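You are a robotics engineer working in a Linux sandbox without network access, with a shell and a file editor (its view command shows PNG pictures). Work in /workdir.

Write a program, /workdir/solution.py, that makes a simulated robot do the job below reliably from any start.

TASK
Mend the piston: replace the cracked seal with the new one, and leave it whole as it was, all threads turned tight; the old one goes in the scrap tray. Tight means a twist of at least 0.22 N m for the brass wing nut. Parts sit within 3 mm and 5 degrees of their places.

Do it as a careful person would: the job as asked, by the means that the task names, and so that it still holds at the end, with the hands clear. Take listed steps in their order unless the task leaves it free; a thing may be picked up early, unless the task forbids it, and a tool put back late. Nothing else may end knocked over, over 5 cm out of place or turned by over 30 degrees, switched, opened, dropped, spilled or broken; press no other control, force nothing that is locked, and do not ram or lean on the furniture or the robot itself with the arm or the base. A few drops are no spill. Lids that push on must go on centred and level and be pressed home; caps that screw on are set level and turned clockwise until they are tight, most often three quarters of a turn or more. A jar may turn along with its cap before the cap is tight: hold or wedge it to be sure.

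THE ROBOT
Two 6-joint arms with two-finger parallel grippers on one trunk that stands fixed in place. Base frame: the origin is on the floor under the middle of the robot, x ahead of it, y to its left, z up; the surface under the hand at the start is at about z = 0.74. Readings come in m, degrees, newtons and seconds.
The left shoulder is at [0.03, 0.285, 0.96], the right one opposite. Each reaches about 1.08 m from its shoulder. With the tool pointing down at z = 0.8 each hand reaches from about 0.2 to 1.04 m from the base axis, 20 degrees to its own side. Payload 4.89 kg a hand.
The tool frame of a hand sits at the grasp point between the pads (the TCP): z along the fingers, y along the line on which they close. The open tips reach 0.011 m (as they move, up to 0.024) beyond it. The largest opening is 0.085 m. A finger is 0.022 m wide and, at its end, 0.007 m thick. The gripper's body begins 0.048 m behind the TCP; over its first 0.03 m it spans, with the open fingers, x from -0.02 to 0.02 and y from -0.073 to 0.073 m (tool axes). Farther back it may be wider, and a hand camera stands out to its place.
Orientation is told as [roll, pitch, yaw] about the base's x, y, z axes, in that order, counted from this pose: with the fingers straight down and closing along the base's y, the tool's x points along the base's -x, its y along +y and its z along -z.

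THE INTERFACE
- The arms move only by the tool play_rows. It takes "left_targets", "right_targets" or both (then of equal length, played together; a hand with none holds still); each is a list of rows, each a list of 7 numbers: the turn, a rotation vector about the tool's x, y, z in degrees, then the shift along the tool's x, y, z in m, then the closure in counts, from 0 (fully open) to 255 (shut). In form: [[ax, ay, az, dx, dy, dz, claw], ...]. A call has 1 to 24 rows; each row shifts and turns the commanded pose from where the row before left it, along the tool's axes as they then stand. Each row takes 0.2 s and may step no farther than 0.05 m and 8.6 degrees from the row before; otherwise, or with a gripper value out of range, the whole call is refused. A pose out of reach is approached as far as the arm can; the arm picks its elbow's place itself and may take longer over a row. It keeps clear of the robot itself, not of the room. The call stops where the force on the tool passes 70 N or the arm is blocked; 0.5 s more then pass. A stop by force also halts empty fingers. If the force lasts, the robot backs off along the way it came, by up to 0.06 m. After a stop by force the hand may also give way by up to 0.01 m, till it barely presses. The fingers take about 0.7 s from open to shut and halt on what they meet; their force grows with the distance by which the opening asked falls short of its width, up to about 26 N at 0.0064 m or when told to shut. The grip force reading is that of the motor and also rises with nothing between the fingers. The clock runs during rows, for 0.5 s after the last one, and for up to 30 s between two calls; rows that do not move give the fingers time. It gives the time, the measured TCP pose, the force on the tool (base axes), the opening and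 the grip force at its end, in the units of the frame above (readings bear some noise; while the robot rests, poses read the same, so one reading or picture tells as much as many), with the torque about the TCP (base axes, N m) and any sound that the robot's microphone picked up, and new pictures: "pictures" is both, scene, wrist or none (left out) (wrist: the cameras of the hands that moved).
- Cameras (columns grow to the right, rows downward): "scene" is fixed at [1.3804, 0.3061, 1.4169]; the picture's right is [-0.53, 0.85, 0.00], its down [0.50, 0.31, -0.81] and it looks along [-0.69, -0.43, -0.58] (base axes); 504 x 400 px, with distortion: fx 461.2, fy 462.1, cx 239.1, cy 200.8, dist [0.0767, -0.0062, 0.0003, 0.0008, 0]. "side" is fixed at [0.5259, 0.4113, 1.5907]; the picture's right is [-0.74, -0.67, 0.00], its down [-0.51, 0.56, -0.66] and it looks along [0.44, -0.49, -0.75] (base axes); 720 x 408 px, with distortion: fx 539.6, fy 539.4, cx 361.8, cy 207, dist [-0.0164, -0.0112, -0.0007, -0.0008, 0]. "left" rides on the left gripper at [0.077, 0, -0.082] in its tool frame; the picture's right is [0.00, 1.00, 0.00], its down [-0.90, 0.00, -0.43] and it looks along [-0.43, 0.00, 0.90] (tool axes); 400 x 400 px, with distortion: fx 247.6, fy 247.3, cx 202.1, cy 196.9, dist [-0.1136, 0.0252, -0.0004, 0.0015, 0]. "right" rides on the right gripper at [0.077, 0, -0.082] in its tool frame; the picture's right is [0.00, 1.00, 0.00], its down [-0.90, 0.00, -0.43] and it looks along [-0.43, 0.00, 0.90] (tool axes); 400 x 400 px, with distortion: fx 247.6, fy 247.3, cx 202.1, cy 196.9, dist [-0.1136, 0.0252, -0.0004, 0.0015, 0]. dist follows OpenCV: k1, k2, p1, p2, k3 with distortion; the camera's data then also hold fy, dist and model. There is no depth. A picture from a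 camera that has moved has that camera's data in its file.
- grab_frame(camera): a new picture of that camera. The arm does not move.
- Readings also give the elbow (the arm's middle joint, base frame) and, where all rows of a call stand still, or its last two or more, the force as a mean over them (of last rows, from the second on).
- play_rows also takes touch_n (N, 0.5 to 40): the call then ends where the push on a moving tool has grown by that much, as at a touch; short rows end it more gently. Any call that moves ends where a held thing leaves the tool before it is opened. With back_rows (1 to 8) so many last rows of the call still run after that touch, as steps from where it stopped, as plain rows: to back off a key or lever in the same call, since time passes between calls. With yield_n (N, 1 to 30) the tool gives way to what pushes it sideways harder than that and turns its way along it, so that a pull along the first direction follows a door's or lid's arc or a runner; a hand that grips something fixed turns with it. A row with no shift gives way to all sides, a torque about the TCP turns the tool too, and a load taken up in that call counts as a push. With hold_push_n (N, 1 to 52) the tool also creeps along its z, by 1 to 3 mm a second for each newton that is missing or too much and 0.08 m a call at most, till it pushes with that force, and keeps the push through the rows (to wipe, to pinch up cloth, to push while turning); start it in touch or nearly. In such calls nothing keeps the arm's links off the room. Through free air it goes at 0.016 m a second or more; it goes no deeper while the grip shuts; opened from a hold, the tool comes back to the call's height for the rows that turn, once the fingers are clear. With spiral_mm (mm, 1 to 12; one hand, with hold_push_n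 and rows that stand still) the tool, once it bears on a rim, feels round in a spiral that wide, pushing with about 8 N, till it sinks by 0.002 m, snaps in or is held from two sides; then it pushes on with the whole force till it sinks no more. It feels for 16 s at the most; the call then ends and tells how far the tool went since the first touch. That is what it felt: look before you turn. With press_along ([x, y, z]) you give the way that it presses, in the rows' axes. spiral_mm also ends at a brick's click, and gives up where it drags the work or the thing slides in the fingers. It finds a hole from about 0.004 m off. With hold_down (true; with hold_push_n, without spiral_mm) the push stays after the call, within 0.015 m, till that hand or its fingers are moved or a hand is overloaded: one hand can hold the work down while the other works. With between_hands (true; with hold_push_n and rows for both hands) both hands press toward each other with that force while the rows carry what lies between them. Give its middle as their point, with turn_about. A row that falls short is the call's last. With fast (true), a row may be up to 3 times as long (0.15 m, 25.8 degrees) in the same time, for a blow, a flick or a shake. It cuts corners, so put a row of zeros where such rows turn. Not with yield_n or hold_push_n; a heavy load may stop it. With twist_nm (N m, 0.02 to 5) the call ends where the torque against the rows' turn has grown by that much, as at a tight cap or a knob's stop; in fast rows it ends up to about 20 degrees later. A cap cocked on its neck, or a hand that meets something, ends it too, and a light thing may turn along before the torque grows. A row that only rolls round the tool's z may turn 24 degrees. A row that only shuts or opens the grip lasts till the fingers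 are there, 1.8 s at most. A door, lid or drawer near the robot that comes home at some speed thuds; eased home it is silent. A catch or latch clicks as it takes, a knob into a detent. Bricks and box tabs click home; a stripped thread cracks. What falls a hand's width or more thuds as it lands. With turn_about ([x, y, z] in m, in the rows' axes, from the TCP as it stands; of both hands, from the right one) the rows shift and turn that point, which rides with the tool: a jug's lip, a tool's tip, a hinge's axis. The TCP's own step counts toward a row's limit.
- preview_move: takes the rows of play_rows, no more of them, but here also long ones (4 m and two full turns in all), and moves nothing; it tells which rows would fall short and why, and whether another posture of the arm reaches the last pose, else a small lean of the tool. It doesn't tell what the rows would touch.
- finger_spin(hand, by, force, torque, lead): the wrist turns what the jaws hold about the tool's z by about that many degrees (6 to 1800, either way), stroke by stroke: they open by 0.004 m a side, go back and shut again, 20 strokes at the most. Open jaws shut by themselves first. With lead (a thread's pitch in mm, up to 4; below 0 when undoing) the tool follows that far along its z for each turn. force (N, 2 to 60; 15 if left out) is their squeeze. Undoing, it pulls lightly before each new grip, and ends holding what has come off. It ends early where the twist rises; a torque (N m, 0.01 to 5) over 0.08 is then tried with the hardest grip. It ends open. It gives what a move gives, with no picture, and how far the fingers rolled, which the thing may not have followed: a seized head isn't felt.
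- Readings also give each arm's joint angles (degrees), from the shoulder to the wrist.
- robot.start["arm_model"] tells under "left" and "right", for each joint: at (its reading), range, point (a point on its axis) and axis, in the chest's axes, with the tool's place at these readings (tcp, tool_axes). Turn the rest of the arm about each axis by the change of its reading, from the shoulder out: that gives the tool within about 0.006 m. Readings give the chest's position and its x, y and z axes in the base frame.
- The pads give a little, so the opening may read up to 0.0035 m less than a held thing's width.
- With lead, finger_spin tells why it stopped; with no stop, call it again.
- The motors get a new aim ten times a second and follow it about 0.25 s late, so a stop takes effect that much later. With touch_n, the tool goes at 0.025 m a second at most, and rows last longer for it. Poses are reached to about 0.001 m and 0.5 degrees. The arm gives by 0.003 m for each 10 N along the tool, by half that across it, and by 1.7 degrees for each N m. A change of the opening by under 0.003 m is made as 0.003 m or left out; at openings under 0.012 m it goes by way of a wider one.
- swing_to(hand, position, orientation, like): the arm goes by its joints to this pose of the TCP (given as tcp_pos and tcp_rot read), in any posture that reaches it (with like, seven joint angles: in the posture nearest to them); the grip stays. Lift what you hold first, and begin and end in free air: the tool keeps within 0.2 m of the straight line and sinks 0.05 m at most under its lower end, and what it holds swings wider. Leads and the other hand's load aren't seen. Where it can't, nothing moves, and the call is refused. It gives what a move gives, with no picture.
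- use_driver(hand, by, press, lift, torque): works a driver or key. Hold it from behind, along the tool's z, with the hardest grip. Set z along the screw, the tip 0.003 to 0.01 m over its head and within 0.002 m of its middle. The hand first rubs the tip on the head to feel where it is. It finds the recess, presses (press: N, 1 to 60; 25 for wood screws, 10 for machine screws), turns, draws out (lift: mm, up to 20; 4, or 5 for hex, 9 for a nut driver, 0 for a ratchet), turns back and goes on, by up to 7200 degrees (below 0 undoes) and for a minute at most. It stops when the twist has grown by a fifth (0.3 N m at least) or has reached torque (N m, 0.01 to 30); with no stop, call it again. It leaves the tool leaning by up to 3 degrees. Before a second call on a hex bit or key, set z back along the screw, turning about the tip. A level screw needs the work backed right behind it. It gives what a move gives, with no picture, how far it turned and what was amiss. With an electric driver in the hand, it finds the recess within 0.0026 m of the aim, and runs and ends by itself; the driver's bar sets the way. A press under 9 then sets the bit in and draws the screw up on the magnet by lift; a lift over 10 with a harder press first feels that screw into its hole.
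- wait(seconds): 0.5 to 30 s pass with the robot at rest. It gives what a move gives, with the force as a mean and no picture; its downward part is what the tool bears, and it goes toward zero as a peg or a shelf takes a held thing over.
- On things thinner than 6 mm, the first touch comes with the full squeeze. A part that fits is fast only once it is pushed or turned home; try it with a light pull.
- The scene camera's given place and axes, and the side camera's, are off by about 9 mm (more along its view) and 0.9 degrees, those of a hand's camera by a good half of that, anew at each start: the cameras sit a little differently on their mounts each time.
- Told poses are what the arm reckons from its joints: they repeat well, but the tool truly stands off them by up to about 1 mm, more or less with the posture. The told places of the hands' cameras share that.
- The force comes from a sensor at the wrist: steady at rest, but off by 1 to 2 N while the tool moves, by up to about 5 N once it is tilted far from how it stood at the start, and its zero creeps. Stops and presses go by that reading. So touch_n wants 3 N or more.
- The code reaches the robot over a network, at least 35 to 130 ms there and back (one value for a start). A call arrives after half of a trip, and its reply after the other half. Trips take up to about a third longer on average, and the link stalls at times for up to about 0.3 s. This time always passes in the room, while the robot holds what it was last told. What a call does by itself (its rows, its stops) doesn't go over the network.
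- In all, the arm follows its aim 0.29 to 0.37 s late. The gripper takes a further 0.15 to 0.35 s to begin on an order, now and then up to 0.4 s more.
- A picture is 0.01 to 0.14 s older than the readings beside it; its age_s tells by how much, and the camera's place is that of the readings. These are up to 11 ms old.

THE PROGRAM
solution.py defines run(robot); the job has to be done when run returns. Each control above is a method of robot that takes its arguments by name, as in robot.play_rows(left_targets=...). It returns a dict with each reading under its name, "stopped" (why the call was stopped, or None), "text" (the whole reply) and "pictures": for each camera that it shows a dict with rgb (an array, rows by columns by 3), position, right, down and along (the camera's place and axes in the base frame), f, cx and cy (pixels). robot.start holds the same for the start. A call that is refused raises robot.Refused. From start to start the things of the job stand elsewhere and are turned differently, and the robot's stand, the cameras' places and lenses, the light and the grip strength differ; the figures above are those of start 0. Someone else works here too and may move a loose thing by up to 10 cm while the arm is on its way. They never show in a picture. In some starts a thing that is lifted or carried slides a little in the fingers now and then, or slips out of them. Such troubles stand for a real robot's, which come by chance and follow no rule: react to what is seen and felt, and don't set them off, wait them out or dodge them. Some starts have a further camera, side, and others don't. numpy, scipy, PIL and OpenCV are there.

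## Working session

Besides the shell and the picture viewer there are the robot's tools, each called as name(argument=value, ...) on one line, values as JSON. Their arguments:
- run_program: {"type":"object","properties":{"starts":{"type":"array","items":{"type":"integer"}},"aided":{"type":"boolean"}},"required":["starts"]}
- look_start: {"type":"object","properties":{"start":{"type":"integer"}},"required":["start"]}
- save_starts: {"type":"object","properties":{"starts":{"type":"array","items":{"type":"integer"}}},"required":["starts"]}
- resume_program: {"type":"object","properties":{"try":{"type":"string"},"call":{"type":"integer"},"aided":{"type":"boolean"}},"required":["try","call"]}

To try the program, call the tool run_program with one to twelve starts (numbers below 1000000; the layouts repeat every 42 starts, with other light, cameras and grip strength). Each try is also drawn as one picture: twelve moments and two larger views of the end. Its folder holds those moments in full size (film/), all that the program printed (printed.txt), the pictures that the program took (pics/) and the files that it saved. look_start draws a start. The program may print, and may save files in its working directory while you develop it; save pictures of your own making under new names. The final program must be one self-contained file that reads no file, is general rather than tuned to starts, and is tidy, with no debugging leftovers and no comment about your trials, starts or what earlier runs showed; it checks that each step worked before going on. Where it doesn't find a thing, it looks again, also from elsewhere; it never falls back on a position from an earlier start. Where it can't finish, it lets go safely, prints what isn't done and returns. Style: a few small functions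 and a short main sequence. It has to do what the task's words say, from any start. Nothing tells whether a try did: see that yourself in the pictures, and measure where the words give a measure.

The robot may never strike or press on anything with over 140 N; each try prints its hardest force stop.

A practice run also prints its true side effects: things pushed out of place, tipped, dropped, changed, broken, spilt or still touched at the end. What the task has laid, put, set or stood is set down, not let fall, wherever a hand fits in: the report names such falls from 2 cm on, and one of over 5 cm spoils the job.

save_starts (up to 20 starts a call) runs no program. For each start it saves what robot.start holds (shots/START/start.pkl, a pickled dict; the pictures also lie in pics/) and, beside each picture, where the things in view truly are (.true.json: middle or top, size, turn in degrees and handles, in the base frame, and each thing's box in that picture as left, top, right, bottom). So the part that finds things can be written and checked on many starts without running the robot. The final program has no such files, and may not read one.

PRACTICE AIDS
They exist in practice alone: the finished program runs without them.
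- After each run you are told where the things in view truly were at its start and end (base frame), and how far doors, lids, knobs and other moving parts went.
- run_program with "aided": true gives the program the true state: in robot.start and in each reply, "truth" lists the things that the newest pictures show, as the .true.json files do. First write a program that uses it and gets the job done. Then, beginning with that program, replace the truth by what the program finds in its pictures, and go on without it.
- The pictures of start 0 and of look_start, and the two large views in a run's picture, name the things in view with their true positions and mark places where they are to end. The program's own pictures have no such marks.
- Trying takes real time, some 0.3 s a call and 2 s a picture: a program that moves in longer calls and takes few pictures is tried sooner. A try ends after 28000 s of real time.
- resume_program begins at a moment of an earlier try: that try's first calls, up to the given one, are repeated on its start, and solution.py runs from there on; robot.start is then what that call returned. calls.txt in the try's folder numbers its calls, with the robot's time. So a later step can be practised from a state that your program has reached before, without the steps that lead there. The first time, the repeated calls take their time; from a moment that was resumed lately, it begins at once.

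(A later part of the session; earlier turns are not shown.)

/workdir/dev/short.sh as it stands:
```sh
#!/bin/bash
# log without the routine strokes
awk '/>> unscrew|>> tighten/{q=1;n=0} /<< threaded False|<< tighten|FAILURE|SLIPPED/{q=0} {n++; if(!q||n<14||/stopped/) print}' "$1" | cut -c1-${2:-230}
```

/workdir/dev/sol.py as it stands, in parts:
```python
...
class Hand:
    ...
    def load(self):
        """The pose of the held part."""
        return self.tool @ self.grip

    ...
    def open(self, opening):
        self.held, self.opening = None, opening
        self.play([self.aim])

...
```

```bash
cd /workdir; python3 -c "
import pickle
s=pickle.load(open('shots/0/start.pkl','rb'))
for k,v in s['arm_model']['left'].items(): print(k,v)
"; dev/short.sh runs/013_start7/log.txt 200 | awk '$1+0<230' | grep -v "threaded" | grep -v "play . [0-9]*  \[" ; grep -n "SPOT leaflet\|CAL" runs/013_*/log.txt | cut -c1-200; dev/short.sh runs/013_start28/log.txt 200 | awk '$1+0>185 && $1+0<521' | grep "SPOT\|set_down\|SLIP\|False\|touch"
```

```text
at [12.73, 3.03, 0.0, 87.18, 90.19, 90.0, 12.72]
range [[-170.0, 170.0], [-95.0, 112.0], [0.0, 0.0], [2.0, 164.0], [-66.0, 273.0], [-170.0, 170.0], [-175.0, 175.0]]
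point [[0.06, 0.42, 0.0], [0.0296, 0.2854, 0.0], [0.0296, 0.2854, 0.0], [0.0804, 0.4082, 0.4244], [0.4627, 0.3218, 0.423], [0.4347, 0.1979, 0.423], [0.5322, 0.1759, 0.3229]]
axis [[0.0, 0.0, -1.0], [0.2204, 0.9754, 0.0], [0.0, 0.0, 0.0], [0.2204, 0.9754, 0.0], [-0.2204, -0.9754, 0.0], [0.9754, -0.2204, -0.0003], [0.0003, -0.0001, 1.0]]
slides [False, False, False, False, False, False, False]
tcp [0.5322, 0.1759, 0.1809]
tool_axes [[-1.0, 0.0002, 0.0003], [0.0002, 1.0, 0.0001], [-0.0003, 0.0001, -1.0]]
   0.0 c0  >> survey
   4.5 c3    look 1
   4.5 c3    SPOT leaflet 0.94 [794.7 -322.1 872.5] tilt 0 yaw -1 ('err [3.7 -7.1 -0.5]', 0, 178.0)
   4.5 c3    >> calibrate_hand
   8.8 c5      look 2
  12.5 c7      look 3
  16.2 c9      look 4
  18.1 c11      look 5
  18.1 c11      CAL [779.8 -109.7] mount [4.4 8.3 7.7] [[0.78, -0.11, 0.862]]
  18.1 c11    SPOT leaflet 0.94 [776.7 -315.7 872.5] tilt 0 yaw 178 ('err [-14.3 -0.7 -0.5]', 0, 178.0)
  18.1 c11    SPOT scrap tray 0.95 [957.8 -88.3 754.0] tilt 0 yaw 0 ('err [-2.2 1.7 10.0]', None, 180.0)
  18.1 c11    SPOT new seal 0.90 [582.2 -118.6 749.0] tilt 0 yaw 0 ('err [1.2 0.4 0.0]', 0, 131.0)
  18.1 c11    WINGS 0 edge [0.33 -0.56] [1.55 0.11]
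  18.1 c11  >> remove wing nut
  18.1 c11    >> unscrew
  18.1 c11      >> take wing nut
  26.4 c13        play l 11 {'touch_n': 4} [779.2 -109.4 876.1] [-0.1 0.0] e [-0.6 0.3 0.3] F [-0.1 0.5 0.8] Mz 0.01 w 66.2 q4 24 
  28.1 c14        << take True
 178.5 c101    >> set_down
 184.8 c103      play l 11 {'touch_n': 4} [660.0 -199.5 771.5] [-0.0 0.0] e [-0.2 0.1 15.4] F [-0.9 0.1 0.4] Mz 0.01 w 19.4 q4 45 stopped in row 9 (left hand): the force on the tool changed by as much
 188.5 c105      << set_down True
 188.5 c105  >> remove spacer
 188.5 c105    >> take spacer
 194.8 c108      play l 11 {'touch_n': 4} [779.1 -109.4 859.1] [-0.0 0.0] e [-0.7 0.3 -0.7] F [-0.3 0.1 0.9] Mz 0.00 w 47.5 q4 26 
 196.4 c109      << take True
 197.7 c110    >> set_down
 202.8 c112      play l 10 {'touch_n': 4} [779.1 10.4 765.3] [-0.0 0.0] e [-0.0 0.1 10.1] F [-0.7 0.7 0.7] Mz 0.01 w 20.9 q4 57 stopped in row 9 (left hand): the force on the tool changed by as much a
 206.5 c114      << set_down True
 206.5 c114  >> remove follower
 206.5 c114    >> take follower
 211.5 c116      play l 11 {'touch_n': 4} [779.6 -109.8 844.9] [-0.0 0.0] e [-0.2 -0.1 0.1] F [-1.4 0.6 1.0] Mz 0.01 w 50.0 q4 28 
 213.7 c117      << take True
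 215.3 c118    >> set_down
 220.2 c120      play l 10 {'touch_n': 4} [659.9 -79.5 778.8] [-0.0 -0.1] e [0.3 0.2 9.9] F [0.1 0.7 0.8] Mz 0.00 w 24.1 q4 70 stopped in row 9 (left hand): the force on the tool changed by as much as
 223.7 c122      << set_down True
 223.7 c122  >> scrap cracked seal
 226.1 c124    look 6
 226.1 c124    SPOT scrap tray 0.98 [958.5 -89.3 754.0] tilt 0 yaw -0 ('err [-1.5 0.7 10.0]', None, 180.0)
 226.1 c124    >> take cracked seal
runs/013_start0/log.txt:5:   4.1 c3    SPOT leaflet 0.99 [885.4 -318.1 872.5] tilt 0 yaw -15 ('err [2.4 -2.1 -0.5]', 0, 164.0)
runs/013_start0/log.txt:15:  18.9 c11      CAL [830.4 -110.6] mount [-0.7 -2.1 3.8] [[0.83, -0.11, 0.862]]
runs/013_start0/log.txt:16:  18.9 c11    SPOT leaflet 0.99 [883.7 -316.1 872.5] tilt 0 yaw -16 ('err [0.7 -0.1 -0.5]', 0, 164.0)
runs/013_start0/log.txt:31:  36.8 c20      CAL [829.9 -110.8] mount [-1.0 -1.7 -6.1] [[0.83, -0.11, 0.862]]
runs/013_start1/log.txt:5:   4.2 c3    SPOT leaflet 0.99 [895.3 -333.8 872.5] tilt 0 yaw -12 ('err [-5.7 8.2 -0.5]', 0, 168.0)
runs/013_start1/log.txt:15:  17.8 c11      CAL [779.2 -60.7] mount [-1.0 4.2 -11.9] [[0.78, -0.06, 0.862]]
runs/013_start1/log.txt:16:  17.8 c11    SPOT leaflet 0.99 [898.5 -341.1 872.5] tilt 0 yaw -12 ('err [-2.5 0.9 -0.5]', 0, 168.0)
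runs/013_start13/log.txt:5:   4.6 c3    SPOT leaflet 0.97 [694.9 -314.3 872.5] tilt 0 yaw 1 ('err [-9.1 3.7 -0.5]', 0, -179.0)
runs/013_start13/log.txt:15:  18.1 c11      CAL [779.4 -61.0] mount [-4.4 2.3 4.1] [[0.78, -0.06, 0.862]]
runs/013_start13/log.txt:16:  18.1 c11    SPOT leaflet 0.97 [705.0 -319.0 872.5] tilt 0 yaw 1 ('err [1.0 -1.0 -0.5]', 0, -179.0)
runs/013_start2/log.txt:5:   5.2 c3    SPOT leaflet 0.98 [897.3 -159.8 872.5] tilt 0 yaw -8 ('err [-6.7 6.2 -0.5]', 0, 172.0)
runs/013_start2/log.txt:15:  17.9 c11      CAL [779.8 40.1] mount [-5.0 6.0 -2.0] [[0.78, 0.04, 0.862]]
runs/013_start2/log.txt:16:  17.9 c11    SPOT leaflet 0.98 [902.2 -164.8 872.5] tilt 0 yaw -8 ('err [-1.8 1.2 -0.5]', 0, 172.0)
runs/013_start26/log.txt:5:   5.0 c3    SPOT leaflet 0.98 [730.5 -249.8 872.5] tilt 0 yaw 168 ('err [-70.5 7.2 -0.5]', 0, 167.0)
runs/013_start26/log.txt:15:  18.2 c11      CAL [779.8 -60.7] mount [3.2 3.3 9.6] [[0.78, -0.06, 0.862]]
runs/013_start26/log.txt:16:  18.2 c11    SPOT leaflet 0.98 [727.7 -240.1 872.5] tilt 0 yaw 168 ('err [-73.3 16.9 -0.5]', 0, 167.0)
runs/013_start28/log.txt:5:   4.2 c3    SPOT leaflet 1.00 [872.6 -250.7 872.5] tilt 0 yaw -7 ('err [2.6 -3.7 -0.5]', 0, 172.0)
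runs/013_start28/log.txt:15:  18.0 c11      CAL [830.2 -61.0] mount [3.2 3.2 -5.9] [[0.83, -0.06, 0.862]]
runs/013_start28/log.txt:16:  18.0 c11    SPOT leaflet 1.00 [869.9 -248.6 872.5] tilt 0 yaw -7 ('err [-0.1 -1.6 -0.5]', 0, 172.0)
runs/013_start28/log.txt:31:  35.7 c20      CAL [830.1 -61.8] mount [4.0 -3.3 7.0] [[0.83, -0.06, 0.862]]
runs/013_start3/log.txt:5:   4.5 c3    SPOT leaflet 0.99 [877.3 -343.4 872.5] tilt 0 yaw -21 ('err [-0.7 5.6 -0.5]', 0, 160.0)
runs/013_start3/log.txt:15:  18.6 c11      CAL [829.3 -60.4] mount [-3.1 -3.2 -7.7] [[0.83, -0.06, 0.862]]
runs/013_start3/log.txt:16:  18.6 c11    SPOT leaflet 0.99 [874.6 -350.0 872.5] tilt 0 yaw -21 ('err [-3.4 -1.0 -0.5]', 0, 160.0)
runs/013_start3/log.txt:31:  38.1 c20      CAL [830.0 -60.0] mount [-1.2 -1.3 6.6] [[0.83, -0.06, 0.862]]
runs/013_start32/log.txt:5:   3.7 c3    SPOT leaflet 0.99 [772.0 -362.5 872.5] tilt 0 yaw 0 ('err [2.0 -5.5 -0.5]', 0, -180.0)
runs/013_start32/log.txt:15:  17.1 c11      CAL [779.6 -110.7] mount [-1.3 0.2 0.8] [[0.78, -0.11, 0.862]]
runs/013_start32/log.txt:16:  17.1 c11    SPOT leaflet 0.99 [770.4 -359.3 872.5] tilt 0 yaw 0 ('err [0.4 -2.3 -0.5]', 0, -180.0)
runs/013_start32/log.txt:207: 253.8 c143        CAL [780.1 -110.9] mount [3.5 -5.1 0.4] [[0.629, -0.111, 0.752]]
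runs/013_start40/log.txt:5:   4.7 c3    SPOT leaflet 0.92 [748.9 -295.4 872.5] tilt 0 yaw -166 ('err [-96.1 -34.4 -0.5]', 0, -167.0)
runs/013_start40/log.txt:15:  18.1 c11      CAL [780.1 39.8] mount [0.8 -6.1 12.6] [[0.78, 0.04, 0.862]]
runs/013_start40/log.txt:16:  18.1 c11    SPOT leaflet 0.92 [751.7 -283.5 872.5] tilt 0 yaw -167 ('err [-93.3 -22.5 -0.5]', 0, -167.0)
runs/013_start7/log.txt:5:   4.5 c3    SPOT leaflet 0.94 [794.7 -322.1 872.5] tilt 0 yaw -1 ('err [3.7 -7.1 -0.5]', 0, 178.0)
runs/013_start7/log.txt:15:  18.1 c11      CAL [779.8 -109.7] mount [4.4 8.3 7.7] [[0.78, -0.11, 0.862]]
runs/013_start7/log.txt:16:  18.1 c11    SPOT leaflet 0.94 [776.7 -315.7 872.5] tilt 0 yaw 178 ('err [-14.3 -0.7 -0.5]', 0, 178.0)
runs/013_start7/log.txt:343: 467.1 c227        CAL [779.7 -110.4] mount [-0.0 -1.2 -3.0] [[0.78, -0.11, 0.871]]
 195.2 c119        << threaded False
 197.8 c121      SLIPPED in unscrew
 201.7 c123    SPOT wing nut 0.82 [725.6 -15.6 748.3] tilt 122 yaw -158 ('err [0.6 -2.6 0.3]', 121, -159.0)
 207.1 c125      play r 11 {'touch_n': 4} [830.3 -61.8 859.6] [-0.1 0.0] e [0.2 0.0 -0.2] F [0.2 0.1 0.1] Mz 0.03 w 47.2 q4 46 
 210.5 c127    >> set_down
 215.4 c129      play r 10 {'touch_n': 4} [800.6 58.1 767.0] [-0.1 0.0] e [0.4 -0.1 11.1] F [-0.9 0.2 1.3] Mz 0.01 w 20.3 q4 38 stopped in row 9 (right hand): the force on the tool changed by as much 
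 219.0 c131      << set_down True
 224.1 c133      play r 12 {'touch_n': 4} [830.5 -61.7 844.5] [-0.1 0.0] e [0.4 0.1 -0.3] F [-0.1 0.3 0.1] Mz 0.02 w 49.5 q4 47 
 227.7 c135    >> set_down
 232.8 c137      play r 10 {'touch_n': 4} [680.6 58.3 778.7] [-0.1 -0.1] e [0.1 0.2 10.0] F [-0.3 0.0 0.8] Mz 0.00 w 24.2 q4 69 stopped in row 9 (right hand): the force on the tool changed by as much 
 236.2 c139      << set_down True
 238.7 c141    SPOT scrap tray 0.98 [1009.6 -41.2 754.0] tilt 0 yaw 0 ('err [-0.4 -1.2 10.0]', None, 180.0)
 245.6 c143        play r 12 {'touch_n': 4} [830.6 -61.9 824.5] [0.0 0.0] e [0.5 -0.1 -0.1] F [-0.3 0.1 0.8] Mz 0.02 w 80.0 q4 48 
 249.2 c145      >> set_down
 255.1 c147        play r 11 {'touch_n': 4} [590.6 -181.6 762.9] [0.1 0.1] e [0.2 0.2 10.3] F [-0.3 0.6 0.5] Mz 0.02 w 53.8 q4 110 stopped in row 10 (right hand): the force on the tool changed by as m
 258.7 c149        << set_down True
 266.1 c152    SPOT scrap tray 0.97 [1009.7 -40.9 754.0] tilt 0 yaw 0 ('err [-0.3 -0.9 10.0]', None, 180.0)
 270.6 c154        SPOT cracked seal 0.87 [591.0 -181.4 749.0] tilt 0 yaw 0 ('err [0.0 -0.4 0.0]', 0, -180.0)
 275.5 c156          play l 11 {'touch_n': 4} [581.9 -175.1 765.4] [-30.2 -35.2] e [0.6 0.7 0.2] F [0.1 -0.2 0.5] Mz 0.05 w 80.3 q4 92 
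 280.0 c158    >> set_down
 287.8 c161      play l 10 {'touch_n': 4} [988.6 -35.5 769.3] [-29.8 -34.9] e [0.4 -0.1 9.8] F [0.7 0.1 0.5] Mz 0.01 w 53.0 q4 20 stopped in row 9 (left hand): the force on the tool changed by as much
 291.2 c163      << set_down True
 293.3 c165      SPOT cracked seal 0.87 [997.9 -41.2 753.0] tilt 180 yaw 0 ('err [-0.1 -1.2 0.0]', 0, -179.0)
 293.3 c165      SPOT scrap tray 0.95 [1009.2 -40.5 754.0] tilt 0 yaw 0 ('err [-0.8 -0.5 10.0]', None, 180.0)
 303.3 c169        SPOT new seal 0.97 [593.4 -77.5 749.0] tilt 0 yaw 0 ('err [-0.6 -1.5 0.0]', 0, -18.0)
 307.6 c171          play r 11 {'touch_n': 4} [592.8 -76.8 762.2] [0.1 0.1] e [-0.6 0.7 -0.4] F [-0.1 0.3 0.2] Mz 0.00 w 80.0 q4 101 
 318.4 c175      play r 16 {'touch_n': 4} [829.2 -61.1 824.3] [0.1 0.0] e [-0.2 0.7 3.9] F [-0.5 0.3 0.9] Mz 0.01 w 53.4 q4 48 stopped in row 16 (right hand): the force on the tool changed by as much 
 327.7 c180      play r 17 {'touch_n': 8} [831.1 -62.2 840.6] [0.1 0.0] e [1.0 -0.4 4.7] F [-0.5 0.6 1.3] Mz 0.00 w 44.9 q4 47 stopped in row 17 (right hand): the force on the tool changed by as much 
 331.8 c183        SPOT follower 0.90 [681.2 57.2 754.0] tilt 0 yaw 0 ('err [1.2 -1.8 0.0]', 0, 180.0)
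 336.7 c185          play r 11 {'touch_n': 4} [681.6 56.9 778.8] [0.0 0.0] e [0.4 -0.3 0.0] F [-0.5 0.1 0.3] Mz 0.01 w 49.9 q4 69 
 346.8 c189      play r 15 {'touch_n': 4} [831.3 -61.5 846.2] [-0.0 0.0] e [0.8 0.3 5.3] F [-0.2 0.4 1.1] Mz 0.02 w 24.2 q4 46 stopped in row 15 (right hand): the force on the tool changed by as much 
 355.8 c194      play r 14 {'touch_n': 8} [829.8 -61.8 857.2] [-0.0 0.0] e [-0.3 0.0 5.4] F [-0.1 0.1 1.1] Mz 0.01 w 15.6 q4 46 stopped in row 14 (right hand): the force on the tool changed by as much
 359.4 c197        SPOT spacer 0.87 [800.7 57.5 748.0] tilt 0 yaw 0 ('err [0.7 -1.5 0.0]', 0, -167.0)
 364.3 c199          play r 11 {'touch_n': 4} [800.9 57.5 765.2] [-0.0 -0.1] e [0.2 0.0 -0.6] F [-0.3 0.5 0.7] Mz 0.02 w 46.8 q4 38 
 373.1 c203      play r 9 {'touch_n': 4} [830.5 -61.6 859.1] [-0.0 -0.1] e [0.1 0.2 3.8] F [-0.3 0.5 0.8] Mz 0.00 w 20.3 q4 46 stopped in row 9 (right hand): the force on the tool changed by as much a
 380.3 c207      play r 11 {'touch_n': 8} [830.6 -61.6 873.1] [-0.0 -0.1] e [0.5 0.2 5.3] F [0.2 -0.1 0.9] Mz 0.02 w 15.6 q4 45 stopped in row 11 (right hand): the force on the tool changed by as much
 385.8 c210        SPOT wing nut 0.88 [725.1 -14.4 748.3] tilt 122 yaw -159 ('err [0.1 -1.4 0.3]', 121, -159.0)
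 391.0 c212          play r 12 {'touch_n': 4} [723.2 -5.4 764.0] [-68.9 -25.2] e [1.5 0.2 -0.6] F [0.0 0.6 0.0] Mz 0.01 w 78.0 q4 63 
 395.4 c214      >> set_down
 399.4 c216        SLIPPED in set_down
 399.4 c216      SLIPPED in fetch
 401.3 c218    SPOT wing nut 0.81 [697.6 -11.2 748.3] tilt 122 yaw -99 ('err [0.6 -2.2 0.3]', 121, -99.0)
 404.1 c220        SPOT wing nut 0.88 [696.0 -9.9 748.3] tilt 122 yaw -98 ('err [-1.0 -0.9 0.3]', 121, -99.0)
 408.5 c222          play r 11 {'touch_n': 4} [686.5 -8.7 764.7] [-8.0 -24.9] e [-0.2 -0.1 0.1] F [0.2 0.3 0.6] Mz 0.01 w 78.0 q4 92 
 414.6 c225          << take False
 416.1 c227        SPOT wing nut 0.62 [710.7 -4.5 750.0] tilt 90 yaw -138 ('err [-4.3 -1.5 1.0]', 90, -147.0)
 423.5 c229          play r 12 {'touch_n': 4} [706.5 0.2 762.8] [-47.5 -0.1] e [0.4 -0.2 -0.1] F [-0.5 0.5 0.6] Mz 0.03 w 78.4 q4 72 
 430.9 c232          << take False
 432.4 c234        SPOT wing nut 0.75 [724.5 -0.7 750.0] tilt 90 yaw -162 ('err [-1.5 -0.7 1.0]', 90, -169.0)
 438.8 c236          play r 12 {'touch_n': 4} [722.6 5.7 763.0] [-72.3 -0.0] e [0.1 -0.1 0.1] F [-0.6 0.2 0.5] Mz 0.03 w 78.0 q4 68 
 445.8 c239          << take False
 447.4 c241        SPOT wing nut 0.88 [729.5 8.9 748.3] tilt 122 yaw 180 ('err [0.5 -1.1 0.3]', 121, -180.0)
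 453.9 c243          play r 11 {'touch_n': 4} [729.4 18.0 764.5] [-90.0 -24.8] e [-0.1 -0.4 -0.1] F [-0.5 0.6 0.6] Mz 0.06 w 78.4 q4 46 
 458.3 c245      >> set_down
 471.3 c248        play r 10 {'touch_n': 4} [676.6 -17.1 762.9] [105.1 70.0] e [0.5 -0.1 9.8] F [-0.4 2.0 1.4] Mz 0.05 w 41.3 q4 43 stopped in row 9 (right hand): the force on the tool changed by as m
 474.9 c250        << set_down True
 484.2 c253        SPOT wing nut 0.77 [685.8 -29.2 752.2] tilt 0 yaw 134 ('err [0.8 -2.2 0.2]', 0, -45.0)
 490.4 c255          play r 12 {'touch_n': 4} [683.7 -27.1 767.4] [-46.2 -10.2] e [0.1 -0.2 0.1] F [0.2 0.4 0.6] Mz 0.01 w 46.4 q4 82 
 494.6 c257      >> set_down
 500.4 c259        play r 11 {'touch_n': 4} [677.3 -32.6 767.1] [-0.2 -9.9] e [0.1 -0.8 9.8] F [0.0 0.2 1.3] Mz 0.02 w 19.5 q4 89 stopped in row 10 (right hand): the force on the tool changed by as mu
 503.9 c261        << set_down True
 505.5 c263        SPOT wing nut 0.71 [679.4 -33.1 752.2] tilt 0 yaw 1 ('err [0.4 -1.1 0.2]', 0, 1.0)
 510.9 c265          play r 12 {'touch_n': 4} [675.8 -33.5 767.3] [0.8 -9.8] e [-0.3 -0.3 -0.0] F [-0.2 0.0 0.6] Mz 0.00 w 46.4 q4 90 
 515.3 c267      >> set_down
 519.5 c269        play r 10 {'touch_n': 4} [676.6 -32.2 767.3] [0.4 -10.1] e [0.2 -0.4 9.8] F [-0.1 0.0 1.2] Mz 0.03 w 19.5 q4 89 stopped in row 9 (right hand): the force on the tool changed by as mu
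```

```bash
cd /workdir; dev/short.sh runs/013_start28/log.txt 170 | awk '($1+0>192 && $1+0<202) || ($1+0>383 && $1+0<485)'; for s in 1 2 3 13 26 32 40; do echo == $s; grep "SLIP\|False\|NOT SEEN\|spiral\|FAIL" runs/013_start$s/log.txt | grep -v "threaded False" | cut -c1-200; done
```

```text
 195.2 c119        << threaded False
 197.8 c121      play r 2  [830.3 -61.6 915.1] [105.6 -0.1] e [0.0 0.0 -0.1] F [-0.5 0.2 -0.3] Mz -0.03 w 0.0 q4 41 
 197.8 c121      play r 2  [830.3 -61.6 915.1] [105.6 -0.1] e [0.2 0.2 0.1] F [-0.5 0.2 -0.3] Mz -0.03 w 0.0 q4 41 
 197.8 c121      SLIPPED in unscrew
 201.7 c122    play r 16  [750.0 -61.4 1030.0] [-0.1 -0.2] e [-0.1 0.4 0.0] F [0.0 0.2 0.1] Mz -0.01 w 85.0 q4 52 
 201.7 c123    look 10
 201.7 c123    SPOT wing nut 0.82 [725.6 -15.6 748.3] tilt 122 yaw -158 ('err [0.6 -2.6 0.3]', 121, -159.0)
 201.7 c123  >> remove spacer
 201.7 c123    >> take spacer
 385.8 c209        play r 17  [722.8 -6.6 838.6] [-68.4 -25.2] e [0.7 0.3 -1.0] F [-0.3 1.4 0.5] Mz 0.02 w 85.0 q4 62 
 385.8 c210        look 18
 385.8 c210        SPOT wing nut 0.88 [725.1 -14.4 748.3] tilt 122 yaw -159 ('err [0.1 -1.4 0.3]', 121, -159.0)
 385.8 c210        >> take wing nut
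 387.9 c211          play r 2  [722.6 -5.8 814.1] [-68.9 -25.2] e [0.9 -0.2 -0.5] F [-0.2 0.7 0.5] Mz 0.03 w 78.0 q4 62 
 391.0 c212          play r 12 {'touch_n': 4} [723.2 -5.4 764.0] [-68.9 -25.2] e [1.5 0.2 -0.6] F [0.0 0.6 0.0] Mz 0.01 w 78.0 q4 63 
 393.1 c213          play r 1  [723.2 -5.4 764.2] [-68.9 -25.2] e [1.5 0.1 -0.4] F [0.0 0.6 0.5] Mz 0.01 w 51.9 q4 63 
 393.1 c213          << take True
 395.4 c214        play r 8  [721.9 -4.8 914.3] [-68.9 -25.2] e [0.2 0.7 -0.7] F [0.1 1.1 -0.9] Mz -0.02 w 51.9 q4 57 
 395.4 c214      >> set_down
 399.4 c216        play r 2  [707.0 -9.0 914.2] [-9.8 -6.6] e [0.2 -0.1 0.1] F [-0.1 0.3 0.4] Mz 0.01 w 0.0 q4 72 
 399.4 c216        play r 42  [707.0 -9.0 914.2] [-9.8 -6.6] e [30.8 8.4 116.2] F [-0.1 0.3 0.4] Mz 0.01 w 0.0 q4 72 
 399.4 c216        SLIPPED in set_down
 399.4 c216      SLIPPED in fetch
 401.3 c217    play r 6  [750.4 -62.1 1030.3] [0.1 0.2] e [0.3 -0.3 0.3] F [-0.2 -0.2 0.2] Mz -0.02 w 84.6 q4 51 
 401.3 c218    look 19
 401.3 c218    SPOT wing nut 0.81 [697.6 -11.2 748.3] tilt 122 yaw -99 ('err [0.6 -2.2 0.3]', 121, -99.0)
 401.3 c218    >> fetch wing nut
 401.3 c218      >> pick_up wing nut
 404.1 c219        play r 9  [688.3 -10.0 839.5] [-8.9 -25.1] e [0.1 -0.3 -0.1] F [-0.1 0.6 0.5] Mz 0.00 w 84.6 q4 91 
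 404.1 c220        look 20
 404.1 c220        SPOT wing nut 0.88 [696.0 -9.9 748.3] tilt 122 yaw -98 ('err [-1.0 -0.9 0.3]', 121, -99.0)
 404.1 c220        >> take wing nut
 405.6 c221          play r 2  [686.2 -8.9 814.2] [-8.0 -24.9] e [-0.5 -0.3 -0.4] F [0.2 0.4 0.2] Mz 0.01 w 78.0 q4 92 
 408.5 c222          play r 11 {'touch_n': 4} [686.5 -8.7 764.7] [-8.0 -24.9] e [-0.2 -0.1 0.1] F [0.2 0.3 0.6] Mz 0.01 w 78.0 q4 92 
 410.4 c223          play r 1  [686.5 -9.1 765.9] [-8.0 -25.0] e [-0.2 -0.5 1.3] F [-1.0 -0.6 3.5] Mz -0.03 w 16.4 q4 92 
 412.3 c224          play r 1  [686.3 -8.8 764.5] [-7.9 -25.0] e [-0.4 -0.2 -0.1] F [0.1 0.8 0.6] Mz -0.02 w 78.4 q4 92 
 414.6 c225          play r 8  [686.4 -8.5 915.0] [-7.9 -25.0] e [-0.3 0.1 0.0] F [0.0 0.5 0.0] Mz -0.04 w 78.4 q4 88 
 414.6 c225          << take False
 414.6 c225      >> pick_up wing nut
 416.1 c226        play r 4  [686.6 -8.4 839.4] [-7.9 -25.0] e [-0.1 0.2 -0.2] F [-0.5 0.6 0.5] Mz 0.00 w 85.0 q4 91 
 416.1 c227        look 21
 416.1 c227        SPOT wing nut 0.62 [710.7 -4.5 750.0] tilt 90 yaw -138 ('err [-4.3 -1.5 1.0]', 90, -147.0)
 416.1 c227        >> take wing nut
 420.4 c228          play r 16  [706.1 0.1 812.8] [-47.5 -0.1] e [-0.0 -0.4 -0.1] F [-0.1 0.2 0.5] Mz 0.02 w 78.4 q4 71 
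 423.5 c229          play r 12 {'touch_n': 4} [706.5 0.2 762.8] [-47.5 -0.1] e [0.4 -0.2 -0.1] F [-0.5 0.5 0.6] Mz 0.03 w 78.4 q4 72 
 425.6 c230          play r 1  [706.6 0.3 770.2] [-47.5 -0.3] e [0.5 -0.2 7.3] F [-5.3 -2.5 16.0] Mz 0.00 w 32.8 q4 73 
 428.6 c231          play r 1  [706.4 0.7 771.2] [-47.5 -0.3] e [0.3 0.2 8.3] F [-0.3 0.3 0.4] Mz 0.00 w 78.0 q4 73 
 430.9 c232          play r 8  [706.1 0.3 914.9] [-47.5 0.0] e [0.0 -0.2 -0.1] F [-0.4 0.6 -0.2] Mz 0.00 w 78.0 q4 66 
 430.9 c232          << take False
 430.9 c232      >> pick_up wing nut
 432.4 c233        play r 4  [706.3 0.5 837.6] [-47.5 0.0] e [0.2 0.0 -0.3] F [-0.4 0.3 0.7] Mz 0.03 w 85.0 q4 70 
 432.4 c234        look 22
 432.4 c234        SPOT wing nut 0.75 [724.5 -0.7 750.0] tilt 90 yaw -162 ('err [-1.5 -0.7 1.0]', 90, -169.0)
 432.4 c234        >> take wing nut
 435.7 c235          play r 11  [722.6 6.0 812.5] [-72.4 -0.0] e [0.2 0.2 -0.4] F [-0.1 0.5 0.6] Mz 0.02 w 78.0 q4 67 
 438.8 c236          play r 12 {'touch_n': 4} [722.6 5.7 763.0] [-72.3 -0.0] e [0.1 -0.1 0.1] F [-0.6 0.2 0.5] Mz 0.03 w 78.0 q4 68 
 441.1 c237          play r 1  [723.3 6.2 771.6] [-72.5 -0.1] e [0.9 0.4 8.7] F [-3.4 -1.1 15.6] Mz -0.03 w 32.8 q4 68 
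 443.4 c238          play r 1  [723.5 6.6 772.5] [-72.4 -0.1] e [1.1 0.8 9.6] F [-0.3 0.2 0.3] Mz -0.01 w 78.4 q4 69 
 445.8 c239          play r 8  [722.1 5.6 915.1] [-72.4 -0.2] e [-0.3 -0.2 0.1] F [-0.3 0.2 0.2] Mz 0.00 w 78.4 q4 61 
 445.8 c239          << take False
 445.8 c239      >> pick_up wing nut
 447.4 c240        play r 4  [722.5 5.7 837.9] [-71.9 -0.2] e [0.1 -0.1 0.0] F [-0.2 0.4 0.6] Mz 0.02 w 85.0 q4 66 
 447.4 c241        look 23
 447.4 c241        SPOT wing nut 0.88 [729.5 8.9 748.3] tilt 122 yaw 180 ('err [0.5 -1.1 0.3]', 121, -180.0)
 447.4 c241        >> take wing nut
 451.0 c242          play r 13  [729.4 18.0 814.8] [-89.9 -24.8] e [-0.1 -0.4 0.2] F [-0.3 0.6 0.8] Mz 0.05 w 78.4 q4 44 
 453.9 c243          play r 11 {'touch_n': 4} [729.4 18.0 764.5] [-90.0 -24.8] e [-0.1 -0.4 -0.1] F [-0.5 0.6 0.6] Mz 0.06 w 78.4 q4 46 
 456.0 c244          play r 1  [729.5 18.0 764.7] [-89.9 -24.9] e [-0.0 -0.4 0.1] F [-0.2 1.2 0.9] Mz 0.04 w 51.9 q4 45 
 456.0 c244          << take True
 458.3 c245        play r 8  [729.7 18.1 914.7] [-89.9 -24.9] e [0.2 -0.3 -0.3] F [-0.3 0.9 -0.7] Mz 0.03 w 51.9 q4 36 
 458.3 c245      >> set_down
 468.9 c247        play r 45  [676.3 -17.1 798.2] [104.9 70.1] e [0.1 -0.2 0.1] F [-0.1 1.7 0.8] Mz 0.03 w 51.9 q4 44 
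 471.3 c248        play r 10 {'touch_n': 4} [676.6 -17.1 762.9] [105.1 70.0] e [0.5 -0.1 9.8] F [-0.4 2.0 1.4] Mz 0.05 w 41.3 q4 43 stopped in row 9 (right hand): the for
 472.6 c249        play r 1  [676.6 -17.1 762.5] [105.0 70.1] e [0.5 -0.1 -0.4] F [-0.1 1.8 1.0] Mz 0.01 w 50.7 q4 43 
 474.9 c250        play r 8  [676.3 -16.9 914.8] [105.0 70.0] e [0.2 0.1 -0.2] F [0.0 1.8 0.3] Mz -0.03 w 50.7 q4 41 
 474.9 c250        << set_down True
 474.9 c250      >> pick_up wing nut
 484.2 c252        play r 39  [680.7 -35.0 848.9] [-74.9 -9.9] e [-0.5 -0.6 -0.1] F [-0.3 1.0 0.4] Mz 0.01 w 85.0 q4 76 
 484.2 c253        look 24
 484.2 c253        SPOT wing nut 0.77 [685.8 -29.2 752.2] tilt 0 yaw 134 ('err [0.8 -2.2 0.2]', 0, -45.0)
 484.2 c253        >> take wing nut
== 1
== 2
 183.4 c111      SLIPPED in set_down
 264.2 c153        SLIPPED in pick_up
 264.2 c153      SLIPPED in fetch
== 3
 343.2 c176          << take False
== 13
 295.2 c155      play l 3 {'hold_push_n': 5, 'spiral_mm': 5} [780.4 -59.9 844.9] [-0.1 0.2] e [1.4 1.1 -54.4] F [-0.7 -1.3 -0.2] Mz 0.00 w 24.0 q4 41 the left tool went since the first touch: [0.0011,
== 26
  18.2 c11    NOT SEEN new seal ([0.56, 0.068, 0.749], 0)
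== 32
 277.7 c152        SLIPPED in set_down
 277.7 c152      SLIPPED in fetch
 321.0 c165      play l 3 {'hold_push_n': 5, 'spiral_mm': 5} [778.8 -110.9 824.7] [-0.5 -0.2] e [-1.2 -0.2 -58.7] F [0.8 0.5 0.7] Mz -0.04 w 53.9 q4 29 the left tool went since the first touch: [-0.00
== 40
```

```bash
cd /workdir; for s in 1 2 3 13 26 32 40; do echo == $s; grep -B14 "<< tighten" runs/013_start$s/log.txt | cut -c1-150 | awk '/twist_nm.*stopped/{p=1} p'; done
```

```text
== 1
 510.7 c247        play l 24 {'twist_nm': 0.12} [779.3 -60.4 874.0] [-12.6 -0.1] e [0.2 0.3 0.2] F [-0.2 -0.2 0.9] Mz -0.11 w 18.5 q4 39 stopped in ro
 511.7 c248        play l 1  [779.4 -60.4 874.0] [-15.1 -0.1] e [0.1 0.0 0.0] F [0.3 -1.1 0.6] Mz 0.19 w 18.5 q4 39 
 512.7 c249        play l 1  [779.4 -60.4 873.9] [-17.9 -0.1] e [0.1 0.0 -0.1] F [0.1 -0.6 0.8] Mz 0.20 w 18.5 q4 39 
 513.7 c250        play l 1  [779.4 -60.4 873.9] [-20.8 -0.1] e [0.1 0.0 -0.1] F [0.1 -1.0 1.1] Mz 0.26 w 18.5 q4 39 
 514.7 c251        play l 1  [779.4 -60.4 873.9] [-23.7 -0.1] e [0.1 0.0 -0.1] F [0.3 -0.5 0.6] Mz 0.29 w 18.5 q4 39 
 515.7 c252        play l 1  [779.4 -60.4 873.9] [-26.8 -0.1] e [0.1 0.0 -0.1] F [-0.2 -0.6 0.8] Mz 0.31 w 18.9 q4 39 
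 516.7 c253        play l 1  [779.4 -60.4 873.9] [-29.7 -0.1] e [0.1 0.0 -0.1] F [0.3 -0.5 0.6] Mz 0.29 w 19.2 q4 39 
 517.7 c254        play l 1  [779.4 -60.4 873.9] [-32.9 -0.1] e [0.1 0.0 -0.1] F [-0.4 -0.4 0.8] Mz 0.28 w 19.2 q4 39 
 518.8 c255        play l 1  [779.4 -60.4 873.9] [-35.6 -0.1] e [0.1 0.0 -0.1] F [0.1 -0.8 0.1] Mz 0.39 w 19.2 q4 39 
 520.4 c256        play l 1  [779.4 -60.4 873.9] [-36.1 -0.1] e [0.1 0.0 -0.1] F [0.5 -0.3 0.3] Mz 0.01 w 66.2 q4 39 
 521.8 c257        play l 3  [779.7 -60.3 915.4] [-36.1 -0.1] e [0.4 0.1 0.4] F [-0.1 -0.8 0.4] Mz 0.00 w 66.2 q4 35 
 521.8 c257        << tighten True
== 2
 504.5 c264        play l 24 {'twist_nm': 0.12} [779.5 39.9 875.1] [7.8 -0.2] e [-0.3 -0.2 0.4] F [0.3 0.1 0.4] Mz -0.09 w 19.8 q4 57 stopped in row 1
 505.3 c265        play l 1  [779.5 39.9 875.1] [5.6 -0.2] e [0.0 -0.0 0.0] F [0.1 -0.5 -0.4] Mz 0.12 w 19.8 q4 57 
 506.2 c266        play l 1  [779.5 40.0 875.1] [2.4 -0.2] e [0.0 0.1 0.0] F [-0.2 0.2 0.0] Mz 0.11 w 19.8 q4 57 
 507.1 c267        play l 1  [779.4 40.0 875.1] [-0.6 -0.2] e [-0.1 0.1 0.0] F [0.2 0.3 0.2] Mz 0.05 w 19.4 q4 57 
 507.9 c268        play l 1  [779.4 40.0 875.1] [-3.8 -0.2] e [-0.1 0.1 0.0] F [0.1 0.5 -0.4] Mz 0.02 w 18.6 q4 57 
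 508.8 c269        play l 1  [779.4 40.0 875.1] [-6.7 -0.2] e [-0.1 0.1 0.0] F [-0.1 0.4 0.0] Mz 0.01 w 18.6 q4 57 
 509.6 c270        play l 1  [779.4 40.0 875.1] [-9.6 -0.2] e [-0.1 0.1 0.0] F [-0.4 0.3 -0.3] Mz 0.15 w 18.2 q4 57 
 510.4 c271        play l 1  [779.4 40.1 875.0] [-12.4 -0.2] e [-0.1 0.2 -0.1] F [-0.5 0.4 -0.2] Mz 0.16 w 18.2 q4 57 
 511.4 c272        play l 1  [779.4 40.1 875.0] [-15.2 -0.2] e [-0.1 0.2 -0.1] F [-0.3 0.4 0.0] Mz 0.21 w 18.2 q4 57 
 512.2 c273        play l 1  [779.4 40.1 875.0] [-18.3 -0.2] e [-0.1 0.2 -0.1] F [-0.2 0.4 -0.2] Mz 0.24 w 18.2 q4 57 
 513.1 c274        play l 1  [779.4 40.1 875.0] [-21.3 -0.2] e [-0.1 0.2 -0.1] F [0.3 0.6 0.0] Mz 0.29 w 18.2 q4 57 
 513.9 c275        play l 1  [779.4 40.1 875.0] [-24.1 -0.2] e [-0.1 0.2 -0.1] F [-0.1 0.5 -0.1] Mz 0.36 w 18.2 q4 57 
 515.4 c276        play l 1  [779.4 40.1 875.0] [-24.9 -0.2] e [-0.1 0.2 -0.1] F [0.5 0.5 -0.3] Mz 0.01 w 66.5 q4 57 
 516.4 c277        play l 2  [779.4 40.1 915.2] [-24.9 -0.2] e [-0.1 0.2 0.2] F [-0.2 -0.2 -0.6] Mz 0.00 w 66.5 q4 54 
 516.4 c277        << tighten True
== 3
== 13
== 26
== 32
 561.6 c271        play l 24 {'twist_nm': 0.12} [779.6 -110.4 874.7] [-67.7 0.0] e [-0.0 0.3 0.4] F [0.0 0.3 0.7] Mz -0.15 w 18.5 q4 24 stopped in row
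 562.6 c272        play l 1  [779.6 -110.4 874.7] [-69.7 0.0] e [-0.0 -0.0 0.0] F [0.5 0.5 0.5] Mz 0.13 w 18.5 q4 24 
 563.5 c273        play l 1  [779.6 -110.4 874.7] [-72.6 0.0] e [-0.0 -0.0 0.0] F [0.0 0.1 0.6] Mz 0.16 w 18.5 q4 24 
 564.5 c274        play l 1  [779.7 -110.4 874.7] [-75.6 0.0] e [0.1 -0.0 0.0] F [0.1 0.5 0.8] Mz 0.19 w 18.5 q4 24 
 565.4 c275        play l 1  [779.6 -110.4 874.7] [-78.4 0.0] e [-0.0 -0.0 0.0] F [0.1 0.3 0.3] Mz 0.24 w 18.5 q4 24 
 566.3 c276        play l 1  [779.7 -110.4 874.7] [-81.6 -0.0] e [0.1 -0.0 0.0] F [0.1 0.4 0.7] Mz 0.29 w 18.9 q4 24 
 567.3 c277        play l 1  [779.7 -110.4 874.7] [-84.5 0.0] e [0.1 -0.0 0.0] F [0.0 0.5 1.2] Mz 0.23 w 18.9 q4 24 
 568.2 c278        play l 1  [779.7 -110.4 874.7] [-87.6 0.0] e [0.1 -0.0 0.0] F [-0.1 0.2 0.6] Mz 0.22 w 19.2 q4 24 
 569.1 c279        play l 1  [779.7 -110.5 874.7] [-90.2 0.0] e [0.1 -0.1 0.0] F [-0.5 0.2 1.2] Mz 0.38 w 19.2 q4 24 
 570.7 c280        play l 1  [779.7 -110.5 874.7] [-91.2 -0.0] e [0.1 -0.1 0.0] F [0.0 0.4 0.9] Mz -0.01 w 65.5 q4 24 
 572.2 c281        play l 3  [779.9 -110.5 914.6] [-91.2 -0.0] e [0.3 -0.1 -0.4] F [0.1 0.2 0.7] Mz -0.04 w 65.5 q4 16 
 572.2 c281        << tighten True
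== 40
 512.2 c256        play l 24 {'twist_nm': 0.12} [779.9 39.7 875.1] [-11.9 0.3] e [-0.2 -0.1 0.7] F [-0.2 0.4 0.4] Mz -0.11 w 18.2 q4 56 stopped in row
 513.1 c257        play l 1  [779.9 39.7 875.1] [-14.0 0.4] e [0.0 -0.0 0.0] F [0.7 0.1 -0.5] Mz 0.14 w 18.2 q4 56 
 514.0 c258        play l 1  [779.9 39.7 875.1] [-17.0 0.3] e [0.0 -0.0 0.0] F [0.8 0.0 -0.4] Mz 0.17 w 18.2 q4 56 
 515.0 c259        play l 1  [779.9 39.7 875.1] [-20.0 0.3] e [0.0 -0.0 0.0] F [0.8 -0.1 -0.1] Mz 0.23 w 18.2 q4 56 
 516.0 c260        play l 1  [779.9 39.7 875.1] [-22.9 0.3] e [0.0 -0.0 0.0] F [0.7 0.1 0.2] Mz 0.23 w 18.2 q4 56 
 516.9 c261        play l 1  [779.9 39.7 875.1] [-26.1 0.3] e [0.0 -0.0 0.0] F [0.5 -0.4 -0.3] Mz 0.30 w 18.2 q4 56 
 517.8 c262        play l 1  [779.9 39.7 875.1] [-28.6 0.3] e [0.0 -0.0 0.0] F [0.6 0.2 0.0] Mz 0.37 w 18.9 q4 56 
 519.4 c263        play l 1  [779.9 39.6 875.1] [-29.6 0.3] e [0.0 -0.1 0.0] F [0.5 0.3 -0.2] Mz -0.01 w 65.9 q4 56 
 520.5 c264        play l 2  [780.0 39.4 915.2] [-29.6 0.2] e [0.1 -0.3 0.2] F [0.4 0.1 -0.9] Mz -0.01 w 65.9 q4 53 
 520.5 c264        << tighten True
```

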